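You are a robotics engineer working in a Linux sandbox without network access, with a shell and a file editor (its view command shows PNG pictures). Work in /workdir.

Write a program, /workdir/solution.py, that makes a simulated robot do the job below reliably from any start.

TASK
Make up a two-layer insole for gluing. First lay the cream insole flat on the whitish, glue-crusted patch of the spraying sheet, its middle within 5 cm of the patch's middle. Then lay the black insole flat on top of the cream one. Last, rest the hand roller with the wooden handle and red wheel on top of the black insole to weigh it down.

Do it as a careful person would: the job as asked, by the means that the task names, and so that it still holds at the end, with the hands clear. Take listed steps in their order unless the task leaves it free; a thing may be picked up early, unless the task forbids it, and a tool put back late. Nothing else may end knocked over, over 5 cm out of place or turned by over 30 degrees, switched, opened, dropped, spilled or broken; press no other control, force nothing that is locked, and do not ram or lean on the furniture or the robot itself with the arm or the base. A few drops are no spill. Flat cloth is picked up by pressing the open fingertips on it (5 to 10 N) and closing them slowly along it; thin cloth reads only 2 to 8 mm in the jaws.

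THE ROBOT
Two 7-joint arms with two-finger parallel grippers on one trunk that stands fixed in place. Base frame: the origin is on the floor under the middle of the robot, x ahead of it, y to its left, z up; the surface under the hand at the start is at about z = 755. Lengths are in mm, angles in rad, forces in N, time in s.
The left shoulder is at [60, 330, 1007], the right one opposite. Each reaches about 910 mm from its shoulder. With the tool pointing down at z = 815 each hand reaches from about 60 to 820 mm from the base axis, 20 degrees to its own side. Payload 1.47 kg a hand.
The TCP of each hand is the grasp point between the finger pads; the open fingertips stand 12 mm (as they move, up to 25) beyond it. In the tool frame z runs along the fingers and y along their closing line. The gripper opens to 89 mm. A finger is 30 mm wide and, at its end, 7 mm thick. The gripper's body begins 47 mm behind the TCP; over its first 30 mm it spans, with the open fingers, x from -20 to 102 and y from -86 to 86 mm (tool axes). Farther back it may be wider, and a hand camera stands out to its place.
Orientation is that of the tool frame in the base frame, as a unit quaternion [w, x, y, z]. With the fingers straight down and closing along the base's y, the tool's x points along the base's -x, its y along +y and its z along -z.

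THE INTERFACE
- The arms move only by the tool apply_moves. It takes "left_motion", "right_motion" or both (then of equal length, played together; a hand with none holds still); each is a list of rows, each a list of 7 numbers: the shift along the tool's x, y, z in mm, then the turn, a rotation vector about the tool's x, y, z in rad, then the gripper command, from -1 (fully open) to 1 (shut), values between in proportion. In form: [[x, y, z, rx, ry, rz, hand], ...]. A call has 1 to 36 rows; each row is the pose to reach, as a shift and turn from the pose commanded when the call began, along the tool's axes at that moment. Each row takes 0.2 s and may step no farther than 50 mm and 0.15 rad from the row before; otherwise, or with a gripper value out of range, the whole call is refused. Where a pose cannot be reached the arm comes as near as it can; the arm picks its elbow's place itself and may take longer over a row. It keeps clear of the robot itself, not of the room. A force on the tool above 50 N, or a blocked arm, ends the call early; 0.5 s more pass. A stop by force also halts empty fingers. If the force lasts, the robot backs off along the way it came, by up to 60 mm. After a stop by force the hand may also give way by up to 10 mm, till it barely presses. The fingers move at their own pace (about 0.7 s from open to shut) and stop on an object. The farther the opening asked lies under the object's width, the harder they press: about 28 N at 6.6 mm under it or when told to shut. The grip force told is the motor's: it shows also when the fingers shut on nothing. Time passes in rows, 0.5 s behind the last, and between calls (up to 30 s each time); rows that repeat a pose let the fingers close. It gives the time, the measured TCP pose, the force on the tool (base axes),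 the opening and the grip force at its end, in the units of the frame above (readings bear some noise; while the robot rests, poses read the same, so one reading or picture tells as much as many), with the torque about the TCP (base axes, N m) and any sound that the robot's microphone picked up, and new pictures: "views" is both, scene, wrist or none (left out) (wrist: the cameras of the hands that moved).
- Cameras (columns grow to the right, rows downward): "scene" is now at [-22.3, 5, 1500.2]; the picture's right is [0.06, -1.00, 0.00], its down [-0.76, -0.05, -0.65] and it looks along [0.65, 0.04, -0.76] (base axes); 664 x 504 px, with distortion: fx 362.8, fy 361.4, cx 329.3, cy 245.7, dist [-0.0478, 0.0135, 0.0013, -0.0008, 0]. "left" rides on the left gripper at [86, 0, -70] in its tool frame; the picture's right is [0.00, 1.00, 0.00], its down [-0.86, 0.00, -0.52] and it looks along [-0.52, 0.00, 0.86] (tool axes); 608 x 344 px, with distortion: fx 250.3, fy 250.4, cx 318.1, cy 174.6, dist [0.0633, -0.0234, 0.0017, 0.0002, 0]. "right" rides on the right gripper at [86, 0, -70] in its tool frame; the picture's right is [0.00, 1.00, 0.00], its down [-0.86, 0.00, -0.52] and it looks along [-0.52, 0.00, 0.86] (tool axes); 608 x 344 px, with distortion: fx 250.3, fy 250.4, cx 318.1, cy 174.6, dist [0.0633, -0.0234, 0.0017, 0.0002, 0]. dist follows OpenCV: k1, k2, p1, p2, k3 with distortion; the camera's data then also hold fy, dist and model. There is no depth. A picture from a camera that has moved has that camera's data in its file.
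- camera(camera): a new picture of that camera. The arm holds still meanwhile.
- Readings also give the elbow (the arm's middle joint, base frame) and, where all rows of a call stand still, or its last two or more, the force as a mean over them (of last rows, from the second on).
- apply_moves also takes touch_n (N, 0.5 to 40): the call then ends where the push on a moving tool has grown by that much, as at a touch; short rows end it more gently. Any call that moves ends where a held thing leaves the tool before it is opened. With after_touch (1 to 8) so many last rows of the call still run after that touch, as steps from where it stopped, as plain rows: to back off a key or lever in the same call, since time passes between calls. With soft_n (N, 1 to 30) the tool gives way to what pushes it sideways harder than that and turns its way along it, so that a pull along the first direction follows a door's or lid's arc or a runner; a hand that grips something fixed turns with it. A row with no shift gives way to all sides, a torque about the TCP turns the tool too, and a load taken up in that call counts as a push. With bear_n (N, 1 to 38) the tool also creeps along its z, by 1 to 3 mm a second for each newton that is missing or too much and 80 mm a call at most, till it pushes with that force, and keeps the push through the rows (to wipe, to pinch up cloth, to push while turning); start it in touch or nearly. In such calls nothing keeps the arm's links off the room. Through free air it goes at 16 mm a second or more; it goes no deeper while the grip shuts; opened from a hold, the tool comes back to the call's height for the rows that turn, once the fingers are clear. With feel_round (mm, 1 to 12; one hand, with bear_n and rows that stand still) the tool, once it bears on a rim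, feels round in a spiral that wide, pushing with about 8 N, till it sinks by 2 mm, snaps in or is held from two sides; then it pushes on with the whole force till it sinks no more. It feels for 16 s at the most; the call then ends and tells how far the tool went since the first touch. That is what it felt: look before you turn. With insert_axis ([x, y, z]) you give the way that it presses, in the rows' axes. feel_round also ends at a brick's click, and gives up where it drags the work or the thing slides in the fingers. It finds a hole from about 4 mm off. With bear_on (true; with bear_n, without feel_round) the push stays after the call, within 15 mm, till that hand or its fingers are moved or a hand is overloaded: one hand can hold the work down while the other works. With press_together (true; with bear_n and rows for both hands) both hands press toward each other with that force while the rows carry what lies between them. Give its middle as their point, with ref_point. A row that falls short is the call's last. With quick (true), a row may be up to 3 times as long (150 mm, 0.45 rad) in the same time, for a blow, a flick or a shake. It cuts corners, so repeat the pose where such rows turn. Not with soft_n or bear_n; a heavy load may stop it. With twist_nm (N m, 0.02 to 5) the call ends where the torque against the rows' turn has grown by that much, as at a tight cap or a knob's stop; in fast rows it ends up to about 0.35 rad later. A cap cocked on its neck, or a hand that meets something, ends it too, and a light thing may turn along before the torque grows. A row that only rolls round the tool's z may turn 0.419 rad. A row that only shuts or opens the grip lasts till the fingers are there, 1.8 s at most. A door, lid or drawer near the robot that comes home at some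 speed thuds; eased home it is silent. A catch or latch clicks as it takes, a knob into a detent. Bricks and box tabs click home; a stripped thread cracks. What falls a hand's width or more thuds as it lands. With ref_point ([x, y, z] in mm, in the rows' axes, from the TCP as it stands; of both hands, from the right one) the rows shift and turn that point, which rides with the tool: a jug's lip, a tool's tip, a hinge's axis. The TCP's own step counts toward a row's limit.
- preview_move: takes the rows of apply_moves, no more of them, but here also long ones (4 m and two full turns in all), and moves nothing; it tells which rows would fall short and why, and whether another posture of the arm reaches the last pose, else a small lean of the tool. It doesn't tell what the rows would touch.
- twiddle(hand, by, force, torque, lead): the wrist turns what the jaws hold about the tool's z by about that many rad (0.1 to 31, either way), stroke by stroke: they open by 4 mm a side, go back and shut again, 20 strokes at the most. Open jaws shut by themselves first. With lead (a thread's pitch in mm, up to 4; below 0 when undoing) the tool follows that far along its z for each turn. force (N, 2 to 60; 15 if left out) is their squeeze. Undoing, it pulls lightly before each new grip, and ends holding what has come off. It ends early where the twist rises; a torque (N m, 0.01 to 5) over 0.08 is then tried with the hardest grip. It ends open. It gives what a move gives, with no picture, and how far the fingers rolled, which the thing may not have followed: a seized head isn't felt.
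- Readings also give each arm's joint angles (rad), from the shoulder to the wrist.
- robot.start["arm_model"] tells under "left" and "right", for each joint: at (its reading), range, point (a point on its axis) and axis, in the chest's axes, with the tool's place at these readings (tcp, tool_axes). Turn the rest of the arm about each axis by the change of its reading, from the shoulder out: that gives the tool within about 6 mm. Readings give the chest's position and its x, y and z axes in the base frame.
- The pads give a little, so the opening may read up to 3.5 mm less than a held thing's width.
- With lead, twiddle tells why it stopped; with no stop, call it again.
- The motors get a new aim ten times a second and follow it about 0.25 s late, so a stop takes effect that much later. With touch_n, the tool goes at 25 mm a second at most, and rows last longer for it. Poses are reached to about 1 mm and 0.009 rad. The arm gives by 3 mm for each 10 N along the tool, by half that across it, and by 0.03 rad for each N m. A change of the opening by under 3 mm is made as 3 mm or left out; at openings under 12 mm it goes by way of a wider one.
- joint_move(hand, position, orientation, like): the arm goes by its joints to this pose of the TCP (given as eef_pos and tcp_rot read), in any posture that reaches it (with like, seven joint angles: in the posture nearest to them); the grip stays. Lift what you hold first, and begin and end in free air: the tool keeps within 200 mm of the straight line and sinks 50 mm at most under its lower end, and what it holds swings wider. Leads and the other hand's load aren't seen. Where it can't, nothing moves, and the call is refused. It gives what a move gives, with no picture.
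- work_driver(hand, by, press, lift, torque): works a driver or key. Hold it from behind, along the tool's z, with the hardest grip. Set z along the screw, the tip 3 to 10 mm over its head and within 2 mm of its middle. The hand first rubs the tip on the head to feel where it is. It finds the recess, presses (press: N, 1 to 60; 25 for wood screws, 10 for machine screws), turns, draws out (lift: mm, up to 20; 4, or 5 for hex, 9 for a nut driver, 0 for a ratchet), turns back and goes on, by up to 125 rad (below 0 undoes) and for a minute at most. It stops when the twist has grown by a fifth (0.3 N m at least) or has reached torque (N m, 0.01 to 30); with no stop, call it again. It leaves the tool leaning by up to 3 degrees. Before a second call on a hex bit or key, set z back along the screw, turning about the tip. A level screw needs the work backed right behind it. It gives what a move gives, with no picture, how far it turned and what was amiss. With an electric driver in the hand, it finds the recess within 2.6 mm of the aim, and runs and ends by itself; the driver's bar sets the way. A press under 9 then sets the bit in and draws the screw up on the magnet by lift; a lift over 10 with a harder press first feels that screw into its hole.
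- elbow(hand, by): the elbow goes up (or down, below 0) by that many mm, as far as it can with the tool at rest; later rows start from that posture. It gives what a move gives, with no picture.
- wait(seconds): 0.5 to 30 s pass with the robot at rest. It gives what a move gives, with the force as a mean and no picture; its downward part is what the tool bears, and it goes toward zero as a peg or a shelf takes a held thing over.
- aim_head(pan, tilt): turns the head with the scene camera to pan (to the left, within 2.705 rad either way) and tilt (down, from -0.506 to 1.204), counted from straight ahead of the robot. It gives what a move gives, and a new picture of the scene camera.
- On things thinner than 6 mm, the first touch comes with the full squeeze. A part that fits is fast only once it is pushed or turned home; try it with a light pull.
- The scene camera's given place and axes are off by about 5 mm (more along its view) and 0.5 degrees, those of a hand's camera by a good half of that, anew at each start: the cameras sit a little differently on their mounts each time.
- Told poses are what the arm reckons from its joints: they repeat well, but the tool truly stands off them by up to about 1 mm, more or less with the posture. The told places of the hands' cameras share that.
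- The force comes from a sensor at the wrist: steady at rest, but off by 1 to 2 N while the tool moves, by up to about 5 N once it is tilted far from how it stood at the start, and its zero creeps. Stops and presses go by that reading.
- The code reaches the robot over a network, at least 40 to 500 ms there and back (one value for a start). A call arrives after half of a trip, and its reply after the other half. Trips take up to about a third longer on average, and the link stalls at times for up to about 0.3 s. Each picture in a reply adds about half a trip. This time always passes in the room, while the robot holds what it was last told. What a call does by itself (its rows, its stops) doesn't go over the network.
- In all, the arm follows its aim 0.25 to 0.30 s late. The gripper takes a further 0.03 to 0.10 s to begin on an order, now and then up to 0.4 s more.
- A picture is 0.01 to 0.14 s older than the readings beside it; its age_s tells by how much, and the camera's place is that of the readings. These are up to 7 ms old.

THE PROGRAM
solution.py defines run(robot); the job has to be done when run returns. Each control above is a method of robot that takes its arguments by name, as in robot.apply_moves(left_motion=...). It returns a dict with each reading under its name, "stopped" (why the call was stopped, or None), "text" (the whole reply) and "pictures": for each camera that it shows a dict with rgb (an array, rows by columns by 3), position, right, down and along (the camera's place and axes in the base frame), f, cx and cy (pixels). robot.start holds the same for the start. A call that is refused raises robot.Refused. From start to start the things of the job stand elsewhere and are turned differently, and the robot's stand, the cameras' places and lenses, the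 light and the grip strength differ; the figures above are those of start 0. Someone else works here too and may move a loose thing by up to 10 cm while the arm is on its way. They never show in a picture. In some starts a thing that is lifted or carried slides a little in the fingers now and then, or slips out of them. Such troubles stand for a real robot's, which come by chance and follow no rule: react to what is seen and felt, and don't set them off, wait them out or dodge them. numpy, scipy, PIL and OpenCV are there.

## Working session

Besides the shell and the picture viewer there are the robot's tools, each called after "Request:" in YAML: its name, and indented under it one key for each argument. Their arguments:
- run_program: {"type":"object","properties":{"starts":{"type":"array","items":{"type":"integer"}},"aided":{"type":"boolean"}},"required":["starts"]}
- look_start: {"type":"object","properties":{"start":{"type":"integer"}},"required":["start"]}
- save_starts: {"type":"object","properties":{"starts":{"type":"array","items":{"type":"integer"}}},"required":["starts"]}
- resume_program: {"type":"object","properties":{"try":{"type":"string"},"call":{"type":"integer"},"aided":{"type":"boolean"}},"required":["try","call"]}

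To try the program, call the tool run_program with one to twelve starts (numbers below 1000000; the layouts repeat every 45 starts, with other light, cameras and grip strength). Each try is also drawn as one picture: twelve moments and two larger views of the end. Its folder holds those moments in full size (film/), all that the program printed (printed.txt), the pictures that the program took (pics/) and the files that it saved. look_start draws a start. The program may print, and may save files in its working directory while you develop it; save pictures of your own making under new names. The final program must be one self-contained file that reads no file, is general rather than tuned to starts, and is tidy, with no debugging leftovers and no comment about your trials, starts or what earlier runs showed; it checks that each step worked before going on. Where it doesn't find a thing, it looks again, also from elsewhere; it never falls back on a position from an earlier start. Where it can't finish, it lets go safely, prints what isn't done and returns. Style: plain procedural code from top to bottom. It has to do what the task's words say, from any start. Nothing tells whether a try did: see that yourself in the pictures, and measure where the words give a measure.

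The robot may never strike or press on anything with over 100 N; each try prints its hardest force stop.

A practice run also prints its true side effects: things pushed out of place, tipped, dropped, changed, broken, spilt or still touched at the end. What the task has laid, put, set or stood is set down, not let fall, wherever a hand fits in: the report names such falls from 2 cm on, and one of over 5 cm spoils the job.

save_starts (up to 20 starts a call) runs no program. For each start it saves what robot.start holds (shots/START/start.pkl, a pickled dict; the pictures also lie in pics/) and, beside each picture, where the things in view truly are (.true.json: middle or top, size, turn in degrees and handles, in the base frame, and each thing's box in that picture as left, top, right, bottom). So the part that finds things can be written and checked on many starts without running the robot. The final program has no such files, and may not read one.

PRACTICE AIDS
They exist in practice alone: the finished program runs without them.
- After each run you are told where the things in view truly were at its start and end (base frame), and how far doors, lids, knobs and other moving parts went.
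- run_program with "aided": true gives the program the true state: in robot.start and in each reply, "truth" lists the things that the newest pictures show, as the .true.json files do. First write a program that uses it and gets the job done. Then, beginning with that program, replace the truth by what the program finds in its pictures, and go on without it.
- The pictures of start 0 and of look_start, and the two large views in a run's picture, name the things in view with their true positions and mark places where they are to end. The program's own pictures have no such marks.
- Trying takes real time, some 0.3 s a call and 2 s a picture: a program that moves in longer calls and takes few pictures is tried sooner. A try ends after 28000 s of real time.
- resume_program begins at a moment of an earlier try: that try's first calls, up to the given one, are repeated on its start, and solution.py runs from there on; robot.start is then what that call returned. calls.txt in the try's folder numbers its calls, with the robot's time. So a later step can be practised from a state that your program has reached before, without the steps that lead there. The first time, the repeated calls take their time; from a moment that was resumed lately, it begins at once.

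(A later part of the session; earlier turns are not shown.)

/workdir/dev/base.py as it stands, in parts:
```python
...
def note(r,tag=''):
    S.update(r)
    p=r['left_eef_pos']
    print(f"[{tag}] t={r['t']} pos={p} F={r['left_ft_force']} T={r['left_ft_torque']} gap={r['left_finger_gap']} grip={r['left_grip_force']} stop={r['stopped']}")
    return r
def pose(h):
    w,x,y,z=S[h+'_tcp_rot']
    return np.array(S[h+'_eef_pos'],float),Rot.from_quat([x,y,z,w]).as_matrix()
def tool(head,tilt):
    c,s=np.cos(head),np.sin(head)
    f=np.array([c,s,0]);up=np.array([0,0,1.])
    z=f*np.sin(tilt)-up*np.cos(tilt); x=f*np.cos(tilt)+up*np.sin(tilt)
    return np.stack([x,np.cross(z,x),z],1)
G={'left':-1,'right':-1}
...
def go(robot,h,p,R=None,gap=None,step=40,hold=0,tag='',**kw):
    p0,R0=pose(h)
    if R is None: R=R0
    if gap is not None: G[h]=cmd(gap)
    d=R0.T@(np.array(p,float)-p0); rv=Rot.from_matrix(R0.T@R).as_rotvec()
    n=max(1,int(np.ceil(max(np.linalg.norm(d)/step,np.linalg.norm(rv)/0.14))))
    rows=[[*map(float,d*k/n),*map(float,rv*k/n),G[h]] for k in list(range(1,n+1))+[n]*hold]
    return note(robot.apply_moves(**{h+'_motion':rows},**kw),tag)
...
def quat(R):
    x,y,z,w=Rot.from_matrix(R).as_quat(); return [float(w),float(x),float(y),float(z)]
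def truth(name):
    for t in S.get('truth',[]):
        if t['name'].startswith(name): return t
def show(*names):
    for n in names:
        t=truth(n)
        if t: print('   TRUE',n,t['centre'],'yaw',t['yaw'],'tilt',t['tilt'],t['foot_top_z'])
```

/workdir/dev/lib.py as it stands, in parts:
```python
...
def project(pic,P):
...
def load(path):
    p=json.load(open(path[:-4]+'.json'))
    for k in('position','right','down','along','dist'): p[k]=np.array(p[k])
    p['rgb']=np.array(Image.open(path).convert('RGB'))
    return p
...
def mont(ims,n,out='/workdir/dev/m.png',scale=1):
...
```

View /workdir/dev/m.png

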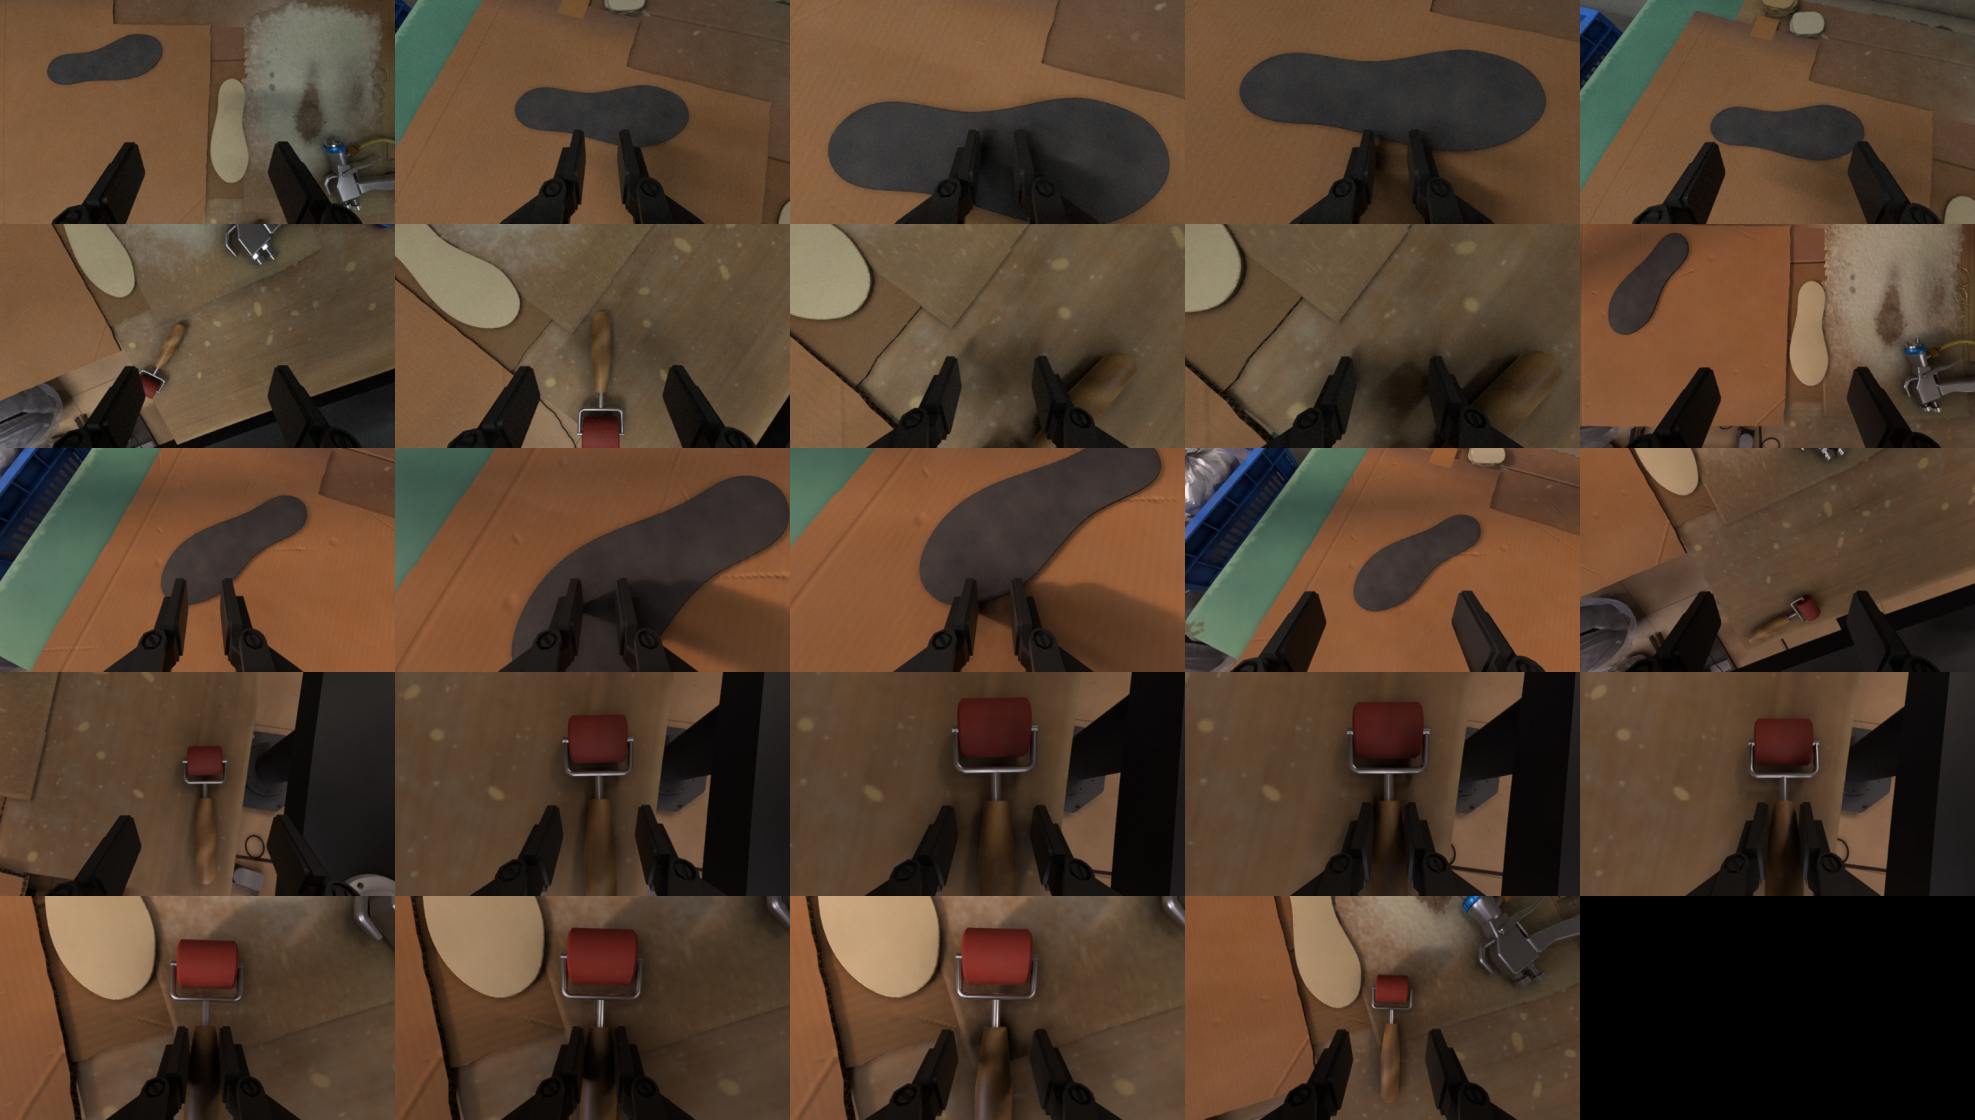

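```bash
cd /workdir/dev; cat > reach.py <<'E'
import json,numpy as np
from base import tool
SH=np.array([60,330,1007.])
def stretch(p,R):
    d=p-247*R[:,2]-SH; a=d@R[:,2]
    return np.hypot(a,np.sqrt(d@d-a*a)-76)
def tcp(q,h,th,z=757):
    R=tool(h,th); return np.array([*q,z])-20*R[:,2]+15*R[:,0],R
if __name__=='__main__':
  print(stretch(np.array([820,40,782.4]),tool(-.3,np.radians(30))),stretch(np.array([847.8,564.4,788]),tool(.29,np.radians(45))))
  for s in range(35):
    T={}
    for c in ['scene','left','right']:
        for t in json.load(open(f'../shots/{s}/pics/000_{c}.true.json'))['things']: T.setdefault(t['name'],t)
    b=T['large black foam insole']; c=np.array(b['centre'][:2]); a=np.radians(b['yaw']); e=np.array([np.cos(a),np.sin(a)])
    o=f'{s:2d} dist {np.linalg.norm(c-SH[:2]):.0f} off {np.degrees((a-np.arctan2(*(c-SH[:2])[::-1]))%(2*np.pi)-np.pi):5.0f} '
    for name,ss,sk in (('waist',[-35],[0]),('heel',range(-100,0,10),[0]),('skew15',range(-100,0,10),[-15,0,15]),('toe',[100],[0]),('skew30',[-105,110],[-30,0,30])):
        best=min((stretch(*tcp(c+e*q,a+fl+np.radians(k),np.radians(th))),q,fl,th) for q in ss for k in sk for fl in (0,np.pi) for th in range(0,56,5))
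        o+=f'| {name} {best[0]:.0f}{"*" if best[0]>640 else " "} s{best[1]} {"toe" if best[2]==0 else "heel"} th{best[3]}'
    print(o)
E
python3 reach.py
cat > e3.py <<'E'
def run(robot):
    note(robot.start,'start')
    go(robot,'right',[330,-330,1050])
    r=note(robot.joint_move(hand='left',position=[700,330,1050],orientation=quat(tool(0,0.54)),like=[0,0.3,0,1.7,0,0.9,0]),'jm')
    sh=np.array([60,330.])
    go(robot,'left',[700,330,1050],views='wrist'); show('large')
    for depth,gap,tilt in ((0.7,25,45),(2,25,45),(4,0,45),(2,0,35)):
        b=truth('large'); c=np.array(b['centre'][:2]); u=(c-sh)/np.linalg.norm(c-sh); h=np.arctan2(u[1],u[0])
        q=c+u*5; th=np.radians(tilt)
        go(robot,'left',[*q,805],tool(h,th),gap=gap,hold=3,tag='above')
        go(robot,'left',[*q,770],step=2,touch_n=2,tag='touch')
        p,R=pose('left')
        go(robot,'left',p-[0,0,depth],hold=2,tag='press',views='wrist'); show('large')
        rows=[[*map(float,R.T@np.array([*(-u*k*5),0])),0,0,0,G['left']] for k in range(1,7)]
        note(robot.apply_moves(left_motion=rows,views='wrist'),'drag'); show('large')
        p,R=pose('left'); go(robot,'left',p+[0,0,30])
    r=go(robot,'left',[450,150,1000],tool(-0.4,0.3),gap=89,views='wrist'); show('hand roller')
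    b=truth('hand roller'); c=np.array(b['centre'][:2]); a=np.radians(b['yaw'])
    u=(c-sh); hr=np.arctan2(u[1],u[0])
    h=a if np.cos(a-hr)>0 else a+np.pi
    th=np.radians(35)
    for z in (900,880,860,840,820,800):
        r=go(robot,'left',[*c,z],tool(h,th),views='wrist'); show('hand roller')
E
cd ..; cat dev/base.py dev/e3.py > solution.py
```

```text
626.2577155436519 601.5864351884169
 0 dist 663 off   -99 | waist 578  s-35 toe th20| heel 578  s-10 toe th25| skew15 539  s-10 toe th50| toe 581  s100 toe th45| skew30 494  s110 toe th55
 1 dist 699 off  -147 | waist 462  s-35 toe th55| heel 418  s-100 toe th55| skew15 397  s-100 toe th55| toe 565  s100 toe th55| skew30 389  s-105 toe th55
 2 dist 740 off  -157 | waist 484  s-35 toe th55| heel 430  s-100 toe th55| skew15 422  s-100 toe th55| toe 603  s100 toe th55| skew30 417  s-105 toe th55
 3 dist 567 off   177 | waist 314  s-35 toe th50| heel 256  s-100 toe th50| skew15 254  s-100 toe th55| toe 438  s100 toe th55| skew30 251  s-105 toe th50
 4 dist 694 off    86 | waist 617  s-35 heel th20| heel 617  s-50 heel th25| skew15 572  s-100 heel th55| toe 617  s100 toe th15| skew30 528  s-105 heel th55
 5 dist 528 off  -125 | waist 369  s-35 toe th50| heel 359  s-100 toe th45| skew15 315  s-100 toe th55| toe 413  s100 toe th55| skew30 278  s-105 toe th55
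 6 dist 771 off    14 | waist 572  s-35 heel th55| heel 548  s-10 heel th55| skew15 547  s-10 heel th55| toe 447  s100 heel th55| skew30 437  s110 heel th55
 7 dist 603 off   127 | waist 430  s-35 toe th55| heel 416  s-100 toe th50| skew15 371  s-100 toe th55| toe 484  s100 toe th55| skew30 339  s-105 toe th55
 8 dist 799 off  -115 | waist 659* s-35 toe th55| heel 651* s-100 toe th45| skew15 603  s-100 toe th55| toe 691* s100 toe th55| skew30 563  s-105 toe th55
 9 dist 772 off    37 | waist 590  s-35 heel th55| heel 572  s-10 heel th55| skew15 552  s-10 heel th55| toe 499  s100 heel th55| skew30 458  s110 heel th55
10 dist 713 off  -149 | waist 471  s-35 toe th55| heel 424  s-100 toe th55| skew15 406  s-100 toe th55| toe 578  s100 toe th55| skew30 399  s-105 toe th55
11 dist 719 off    21 | waist 524  s-35 heel th55| heel 502  s-10 heel th55| skew15 497  s-10 heel th55| toe 406  s100 heel th55| skew30 392  s110 heel th55
12 dist 831 off    89 | waist 756* s-35 heel th15| heel 755* s-90 heel th25| skew15 713* s-100 heel th55| toe 755* s100 toe th25| skew30 666* s-105 heel th55
13 dist 713 off  -117 | waist 571  s-35 toe th50| heel 564  s-100 toe th45| skew15 517  s-100 toe th55| toe 604  s100 toe th55| skew30 477  s-105 toe th55
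14 dist 744 off   178 | waist 479  s-35 toe th55| heel 417  s-100 toe th55| skew15 417  s-100 toe th55| toe 609  s100 toe th55| skew30 413  s-105 toe th55
15 dist 605 off   166 | waist 349  s-35 toe th55| heel 291  s-100 toe th55| skew15 291  s-100 toe th55| toe 473  s100 toe th55| skew30 287  s-105 toe th55
16 dist 781 off   100 | waist 693* s-35 toe th25| heel 693* s-40 toe th25| skew15 649* s-10 toe th55| toe 697* s100 toe th45| skew30 610  s110 toe th55
17 dist 694 off  -108 | waist 587  s-35 toe th40| heel 586  s-100 toe th25| skew15 541  s-30 toe th55| toe 600  s100 toe th55| skew30 499  s-105 toe th55
18 dist 739 off    75 | waist 642* s-35 heel th45| heel 640* s-10 heel th40| skew15 592  s-10 heel th55| toe 638  s100 heel th25| skew30 553  s110 heel th55
19 dist 725 off   -51 | waist 568  s-35 heel th55| heel 557  s-10 heel th55| skew15 523  s-10 heel th55| toe 516  s100 heel th55| skew30 445  s110 heel th55
20 dist 612 off    97 | waist 531  s-35 toe th15| heel 531  s-10 toe th20| skew15 498  s-10 toe th45| toe 533  s100 toe th40| skew30 445  s110 toe th55
21 dist 717 off   133 | waist 518  s-35 toe th55| heel 492  s-100 toe th55| skew15 454  s-100 toe th55| toe 591  s100 toe th55| skew30 429  s-105 toe th55
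22 dist 628 off   -57 | waist 488  s-35 heel th55| heel 480  s-10 heel th55| skew15 440  s-10 heel th55| toe 458  s100 heel th45| skew30 374  s110 heel th55
23 dist 730 off    -1 | waist 532  s-35 heel th55| heel 508  s-10 heel th55| skew15 508  s-10 heel th55| toe 404  s100 heel th55| skew30 394  s110 heel th55
24 dist 738 off   -71 | waist 631  s-35 heel th50| heel 628  s-10 heel th50| skew15 580  s-10 heel th55| toe 623  s100 heel th30| skew30 534  s110 heel th55
25 dist 679 off    94 | waist 602  s-35 heel th0| heel 602  s-100 heel th15| skew15 569  s-100 heel th45| toe 602  s100 toe th35| skew30 513  s110 toe th55
26 dist 869 off   -54 | waist 715* s-35 heel th55| heel 703* s-10 heel th55| skew15 668* s-10 heel th55| toe 663* s100 heel th55| skew30 590  s110 heel th55
27 dist 631 off    -8 | waist 437  s-35 heel th55| heel 414  s-10 heel th55| skew15 414  s-10 heel th55| toe 313  s100 heel th55| skew30 304  s110 heel th55
28 dist 732 off  -141 | waist 506  s-35 toe th55| heel 468  s-100 toe th55| skew15 441  s-100 toe th55| toe 599  s100 toe th55| skew30 426  s-105 toe th55
29 dist 713 off   -77 | waist 622  s-35 heel th40| heel 621  s-10 heel th35| skew15 575  s-30 heel th55| toe 620  s100 heel th15| skew30 541  s110 heel th55
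30 dist 669 off   150 | waist 428  s-35 toe th55| heel 382  s-100 toe th55| skew15 364  s-100 toe th55| toe 535  s100 toe th55| skew30 358  s-105 toe th55
31 dist 803 off    56 | waist 656* s-35 heel th55| heel 647* s-10 heel th55| skew15 608  s-10 heel th55| toe 614  s100 heel th55| skew30 535  s110 heel th55
32 dist 744 off   178 | waist 478  s-35 toe th55| heel 417  s-100 toe th55| skew15 417  s-100 toe th55| toe 608  s100 toe th55| skew30 412  s-105 toe th55
33 dist 821 off     3 | waist 620  s-35 heel th55| heel 596  s-10 heel th55| skew15 596  s-10 heel th55| toe 490  s100 heel th55| skew30 481  s110 heel th55
34 dist 686 off    14 | waist 490  s-35 heel th55| heel 467  s-10 heel th55| skew15 466  s-10 heel th55| toe 366  s100 heel th55| skew30 357  s110 heel th55
```

Request:
run_program:
  starts: [12]
  aided: true

```text
start 12: the program ran to its end; ended at 58 s after 30 calls; force stops 0; side effects: none; picture: runs/005_start12/film.png
truly, at the start (base frame, mm): medium foam insole middle [696.0, 276.0, 755.0], turned -179.0 degrees; spraying sheet top [785.0, 85.0, 755.0], turned -90.0 degrees; large black foam insole middle [857.0, 567.0, 758.0], turned -74.0 degrees; hand roller middle [429.0, 255.0, 763.0], turned 127.0 degrees; spray width knob middle [527.0, 12.0, 765.0], turned to 180.0 degrees (shut 0.0, open 180.0); glue flow knob middle [527.0, -11.0, 765.0], turned to 360.0 degrees (shut 0.0, open 360.0); glue spray gun middle [618.0, -27.0, 771.0], turned 21.0 degrees; spray gun trigger middle [624.0, -26.0, 771.0], turned to -0.0 degrees (shut 0.0, open 16.0); roller wheel middle [384.0, 318.0, 769.0], turned to -0.0 degrees (shut 0.0, open 360.0); crumpled film scrap middle [718.0, -159.0, 755.0]; rubber band middle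 [784.0, -78.0, 756.0], turned -75.0 degrees; rubber band middle [827.0, -81.0, 756.0], turned -75.0 degrees
truly, at the end (base frame, mm): medium foam insole middle [696.0, 276.0, 755.0], turned -179.0 degrees; spraying sheet top [785.0, 85.0, 755.0], turned -90.0 degrees; large black foam insole middle [752.0, 514.0, 758.0], turned -74.0 degrees; hand roller middle [429.0, 255.0, 763.0], turned 127.0 degrees; roller wheel middle [384.0, 318.0, 769.0], turned to -0.0 degrees (shut 0.0, open 360.0); spray width knob middle [527.0, 12.0, 765.0], turned to 180.0 degrees (shut 0.0, open 180.0); glue flow knob middle [527.0, -11.0, 765.0], turned to 360.0 degrees (shut 0.0, open 360.0); glue spray gun middle [618.0, -27.0, 771.0], turned 21.0 degrees; spray gun trigger middle [624.0, -26.0, 771.0], turned to -0.0 degrees (shut 0.0, open 16.0); blue air hose middle [591.0, -549.0, 797.0]; blue crate lid middle [658.0, -395.0, 757.0], turned -90.0 degrees; woven sack of foam blanks middle [709.0, -391.0, 824.0], turned -89.0 degrees
truly, parts that move: spray width knob turns from 0 (shut) to 180 (open) degrees: 180 at the start, 180 to 180 on the way, 180 at the end; glue flow knob turns from 0 (shut) to 360 (open) degrees: 360 at the start, 360 to 360 on the way, 360 at the end; spray gun trigger turns from 0 (shut) to 16 (open) degrees: -0 at the start, -0 to -0 on the way, -0 at the end; roller wheel turns from 0 (shut) to 360 (open) degrees: -0 at the start, -0 to -0 on the way, -0 at the end
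=[-0.18, 0.21, -0.15] gap=0.0 grip=22.5 stop=None
   TRUE large [782.0, 522.0, 758.0] yaw -75.0 tilt 0 [757.0, 760.0]
[drag] t=35.7 pos=[759.4, 515.8, 787.4] F=[4.2, 2.4, 2.9] T=[-0.13, 0.11, -0.13] gap=0.0 grip=22.1 stop=None
   TRUE large [765.0, 518.0, 758.0] yaw -75.0 tilt 0 [757.0, 760.0]
[] t=37.5 pos=[757.6, 515.6, 812.3] F=[2.6, 2.1, -0.4] T=[-0.2, 0.22, -0.17] gap=0.0 grip=22.8 stop=None
[above] t=40.0 pos=[769.7, 518.6, 806.2] F=[1.7, 1.0, -0.6] T=[-0.1, 0.16, -0.07] gap=0.0 grip=22.4 stop=None
[touch] t=42.9 pos=[769.8, 519.7, 788.3] F=[1.7, 1.1, -0.1] T=[-0.12, 0.16, -0.06] gap=0.0 grip=22.5 stop=stopped in row 11 (left hand): the force on the tool changed by as much as was asked; the commanded pose now lies on the row's line, as far along as the tool got
[press] t=44.2 pos=[770.0, 519.7, 788.0] F=[1.5, 1.0, 2.4] T=[-0.12, 0.23, -0.05] gap=0.0 grip=21.6 stop=None
   TRUE large [765.0, 518.0, 758.0] yaw -75.0 tilt 0 [757.0, 760.0]
[drag] t=46.2 pos=[741.4, 512.2, 788.2] F=[3.4, 1.5, 2.8] T=[-0.14, 0.17, -0.08] gap=0.0 grip=22.9 stop=None
   TRUE large [752.0, 514.0, 758.0] yaw -74.0 tilt 0 [757.0, 760.0]
[] t=47.4 pos=[741.7, 511.9, 817.2] F=[2.0, 1.2, -0.1] T=[-0.14, 0.2, -0.08] gap=0.0 grip=22.9 stop=None
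[] t=50.9 pos=[450.4, 149.8, 1001.2] F=[0.8, -0.1, -0.2] T=[0.02, 0.11, -0.02] gap=88.7 grip=0.0 stop=None
   TRUE hand roller [429.0, 255.0, 763.0] yaw 127.0 tilt 0 [750.0, 777.0]
[] t=52.8 pos=[429.1, 255.2, 899.4] F=[1.6, 0.1, -0.7] T=[-0.04, 0.15, -0.13] gap=88.7 grip=0.0 stop=None
   TRUE hand roller [429.0, 255.0, 763.0] yaw 127.0 tilt 0 [750.0, 777.0]
[] t=53.9 pos=[429.5, 255.2, 879.7] F=[1.4, 0.2, -0.6] T=[-0.05, 0.14, -0.13] gap=88.7 grip=0.1 stop=None
   TRUE hand roller [429.0, 255.0, 763.0] yaw 127.0 tilt 0 [750.0, 777.0]
[] t=54.9 pos=[428.7, 254.4, 860.0] F=[1.9, -0.3, -1.0] T=[-0.02, 0.18, -0.14] gap=88.7 grip=0.0 stop=None
   TRUE hand roller [429.0, 255.0, 763.0] yaw 127.0 tilt 0 [750.0, 777.0]
[] t=55.9 pos=[429.2, 255.4, 840.6] F=[1.7, 0.1, -0.9] T=[-0.07, 0.14, -0.13] gap=88.7 grip=0.0 stop=None
   TRUE hand roller [429.0, 255.0, 763.0] yaw 127.0 tilt 0 [750.0, 777.0]
[] t=57.0 pos=[428.8, 254.8, 819.9] F=[1.4, -0.1, -0.4] T=[-0.01, 0.14, -0.11] gap=88.7 grip=0.0 stop=None
   TRUE hand roller [429.0, 255.0, 763.0] yaw 127.0 tilt 0 [750.0, 777.0]
[] t=58.1 pos=[428.8, 254.9, 800.0] F=[1.8, -0.3, -0.6] T=[0.01, 0.2, -0.13] gap=88.7 grip=0.1 stop=None
   TRUE hand roller [429.0, 255.0, 763.0] yaw 127.0 tilt 0 [750.0, 777.0]
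```

```bash
cd /workdir; cat $(ls -d runs/*_start12 | tail -1)/printed.txt | cut -c1-150
```

```text
[start] t=0.0 pos=[413.6, 427.2, 1062.8] F=[0.0, 0.0, 0.0] T=[0.0, 0.0, 0.0] gap=88.7 grip=0.1 stop=None
[] t=2.9 pos=[413.6, 427.4, 1062.7] F=[0.1, -0.2, 0.2] T=[0.05, 0.02, 0.0] gap=88.7 grip=0.1 stop=None
[jm] t=6.6 pos=[700.0, 329.8, 1049.4] F=[1.5, 0.6, -0.6] T=[-0.08, 0.14, -0.06] gap=88.7 grip=0.0 stop=None
[] t=7.5 pos=[700.0, 330.1, 1050.4] F=[1.7, 0.6, -0.2] T=[-0.07, 0.19, -0.06] gap=88.7 grip=0.2 stop=None
   TRUE large [857.0, 567.0, 758.0] yaw -74.0 tilt 0 [757.0, 760.0]
[above] t=11.0 pos=[861.4, 568.0, 804.9] F=[2.6, 1.8, -0.5] T=[-0.17, 0.21, -0.13] gap=24.8 grip=0.2 stop=None
[touch] t=14.1 pos=[861.8, 568.1, 785.3] F=[2.6, 1.8, 0.0] T=[-0.17, 0.21, -0.13] gap=24.8 grip=0.0 stop=stopped in row 12 (left hand): the force on t
[press] t=15.4 pos=[861.8, 568.1, 785.3] F=[2.4, 1.9, 1.2] T=[-0.18, 0.18, -0.14] gap=24.8 grip=0.0 stop=None
   TRUE large [799.0, 527.0, 758.0] yaw -75.0 tilt 0 [757.0, 760.0]
[drag] t=17.4 pos=[832.9, 559.3, 785.2] F=[4.2, 2.2, 2.1] T=[-0.16, 0.15, -0.12] gap=24.8 grip=0.1 stop=None
   TRUE large [799.0, 527.0, 758.0] yaw -75.0 tilt 0 [757.0, 760.0]
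[] t=18.4 pos=[832.1, 559.4, 810.8] F=[2.1, 1.4, -1.4] T=[-0.12, 0.13, -0.1] gap=24.8 grip=0.0 stop=None
[above] t=20.1 pos=[805.3, 528.1, 809.1] F=[2.6, 1.9, -0.4] T=[-0.17, 0.23, -0.15] gap=24.8 grip=0.1 stop=None
[touch] t=23.4 pos=[804.6, 529.1, 788.2] F=[2.5, 1.5, 0.1] T=[-0.13, 0.18, -0.12] gap=24.8 grip=0.0 stop=stopped in row 13 (left hand): the force on t
[press] t=24.8 pos=[804.7, 529.1, 787.9] F=[1.9, 1.3, 2.2] T=[-0.12, 0.2, -0.11] gap=24.8 grip=0.0 stop=None
   TRUE large [799.0, 527.0, 758.0] yaw -75.0 tilt 0 [757.0, 760.0]
[drag] t=26.8 pos=[776.1, 520.9, 787.9] F=[4.1, 2.1, 2.6] T=[-0.11, 0.19, -0.17] gap=24.8 grip=0.0 stop=None
   TRUE large [782.0, 522.0, 758.0] yaw -75.0 tilt 0 [757.0, 760.0]
[] t=27.9 pos=[776.0, 520.6, 816.7] F=[2.7, 1.7, -0.4] T=[-0.15, 0.2, -0.13] gap=24.8 grip=0.0 stop=None
[above] t=29.5 pos=[786.3, 523.8, 804.4] F=[2.5, 1.7, -0.8] T=[-0.15, 0.17, -0.13] gap=0.0 grip=23.1 stop=None
[touch] t=32.4 pos=[786.4, 523.4, 787.6] F=[2.6, 2.0, 0.1] T=[-0.17, 0.17, -0.15] gap=0.0 grip=22.2 stop=stopped in row 11 (left hand): the force on t
[press] t=33.7 pos=[786.6, 523.5, 787.2] F=[0.5, 1.4, 3.9] T=[-0.18, 0.21, -0.15] gap=0.0 grip=22.5 stop=None
   TRUE large [782.0, 522.0, 758.0] yaw -75.0 tilt 0 [757.0, 760.0]
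[drag] t=35.7 pos=[759.4, 515.8, 787.4] F=[4.2, 2.4, 2.9] T=[-0.13, 0.11, -0.13] gap=0.0 grip=22.1 stop=None
   TRUE large [765.0, 518.0, 758.0] yaw -75.0 tilt 0 [757.0, 760.0]
[] t=37.5 pos=[757.6, 515.6, 812.3] F=[2.6, 2.1, -0.4] T=[-0.2, 0.22, -0.17] gap=0.0 grip=22.8 stop=None
[above] t=40.0 pos=[769.7, 518.6, 806.2] F=[1.7, 1.0, -0.6] T=[-0.1, 0.16, -0.07] gap=0.0 grip=22.4 stop=None
[touch] t=42.9 pos=[769.8, 519.7, 788.3] F=[1.7, 1.1, -0.1] T=[-0.12, 0.16, -0.06] gap=0.0 grip=22.5 stop=stopped in row 11 (left hand): the force on 
[press] t=44.2 pos=[770.0, 519.7, 788.0] F=[1.5, 1.0, 2.4] T=[-0.12, 0.23, -0.05] gap=0.0 grip=21.6 stop=None
   TRUE large [765.0, 518.0, 758.0] yaw -75.0 tilt 0 [757.0, 760.0]
[drag] t=46.2 pos=[741.4, 512.2, 788.2] F=[3.4, 1.5, 2.8] T=[-0.14, 0.17, -0.08] gap=0.0 grip=22.9 stop=None
   TRUE large [752.0, 514.0, 758.0] yaw -74.0 tilt 0 [757.0, 760.0]
[] t=47.4 pos=[741.7, 511.9, 817.2] F=[2.0, 1.2, -0.1] T=[-0.14, 0.2, -0.08] gap=0.0 grip=22.9 stop=None
[] t=50.9 pos=[450.4, 149.8, 1001.2] F=[0.8, -0.1, -0.2] T=[0.02, 0.11, -0.02] gap=88.7 grip=0.0 stop=None
   TRUE hand roller [429.0, 255.0, 763.0] yaw 127.0 tilt 0 [750.0, 777.0]
[] t=52.8 pos=[429.1, 255.2, 899.4] F=[1.6, 0.1, -0.7] T=[-0.04, 0.15, -0.13] gap=88.7 grip=0.0 stop=None
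   TRUE hand roller [429.0, 255.0, 763.0] yaw 127.0 tilt 0 [750.0, 777.0]
[] t=53.9 pos=[429.5, 255.2, 879.7] F=[1.4, 0.2, -0.6] T=[-0.05, 0.14, -0.13] gap=88.7 grip=0.1 stop=None
   TRUE hand roller [429.0, 255.0, 763.0] yaw 127.0 tilt 0 [750.0, 777.0]
[] t=54.9 pos=[428.7, 254.4, 860.0] F=[1.9, -0.3, -1.0] T=[-0.02, 0.18, -0.14] gap=88.7 grip=0.0 stop=None
   TRUE hand roller [429.0, 255.0, 763.0] yaw 127.0 tilt 0 [750.0, 777.0]
[] t=55.9 pos=[429.2, 255.4, 840.6] F=[1.7, 0.1, -0.9] T=[-0.07, 0.14, -0.13] gap=88.7 grip=0.0 stop=None
   TRUE hand roller [429.0, 255.0, 763.0] yaw 127.0 tilt 0 [750.0, 777.0]
[] t=57.0 pos=[428.8, 254.8, 819.9] F=[1.4, -0.1, -0.4] T=[-0.01, 0.14, -0.11] gap=88.7 grip=0.0 stop=None
   TRUE hand roller [429.0, 255.0, 763.0] yaw 127.0 tilt 0 [750.0, 777.0]
[] t=58.1 pos=[428.8, 254.9, 800.0] F=[1.8, -0.3, -0.6] T=[0.01, 0.2, -0.13] gap=88.7 grip=0.1 stop=None
   TRUE hand roller [429.0, 255.0, 763.0] yaw 127.0 tilt 0 [750.0, 777.0]
```

```bash
cd /workdir/dev; cat > roll.py <<'E'
from lib import *
def rect(path,c,yaw,z):
    p=load(path)
    a=np.radians(yaw); e=np.array([np.cos(a),np.sin(a)]); n=np.array([-e[1],e[0]])
    s=np.arange(-110,120,.2); t=np.arange(-50,50,.2)
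    T,Sg=np.meshgrid(t,s,indexing='ij')
    P=np.dstack([c[0]+Sg*e[0]+T*n[0],c[1]+Sg*e[1]+T*n[1],np.full_like(T,z)])
    uv=np.nan_to_num(project(p,P),nan=-9).astype(np.float32)
    im=cv2.remap(p['rgb'],uv[...,0],uv[...,1],cv2.INTER_CUBIC)
    im=np.clip(im*1.7,0,255).astype(np.uint8)
    for q in range(-100,120,10):
        x=int((q+110)*5); cv2.line(im,(x,0),(x,25),(255,255,0)); cv2.putText(im,str(q),(x-10,40),0,.4,(255,255,0))
    for q in range(-40,50,10):
        y=int((q+50)*5); cv2.line(im,(0,y),(25,y),(255,255,0)); cv2.putText(im,str(q),(28,y+4),0,.4,(255,255,0))
    return im
mont([rect('../runs/004_start26/pics/013_left.png',(305,228),-81,766),rect('../runs/004_start26/pics/029_left.png',(549,221),-19,769)],1)
E
python3 roll.py
```

```text
(no output)
```

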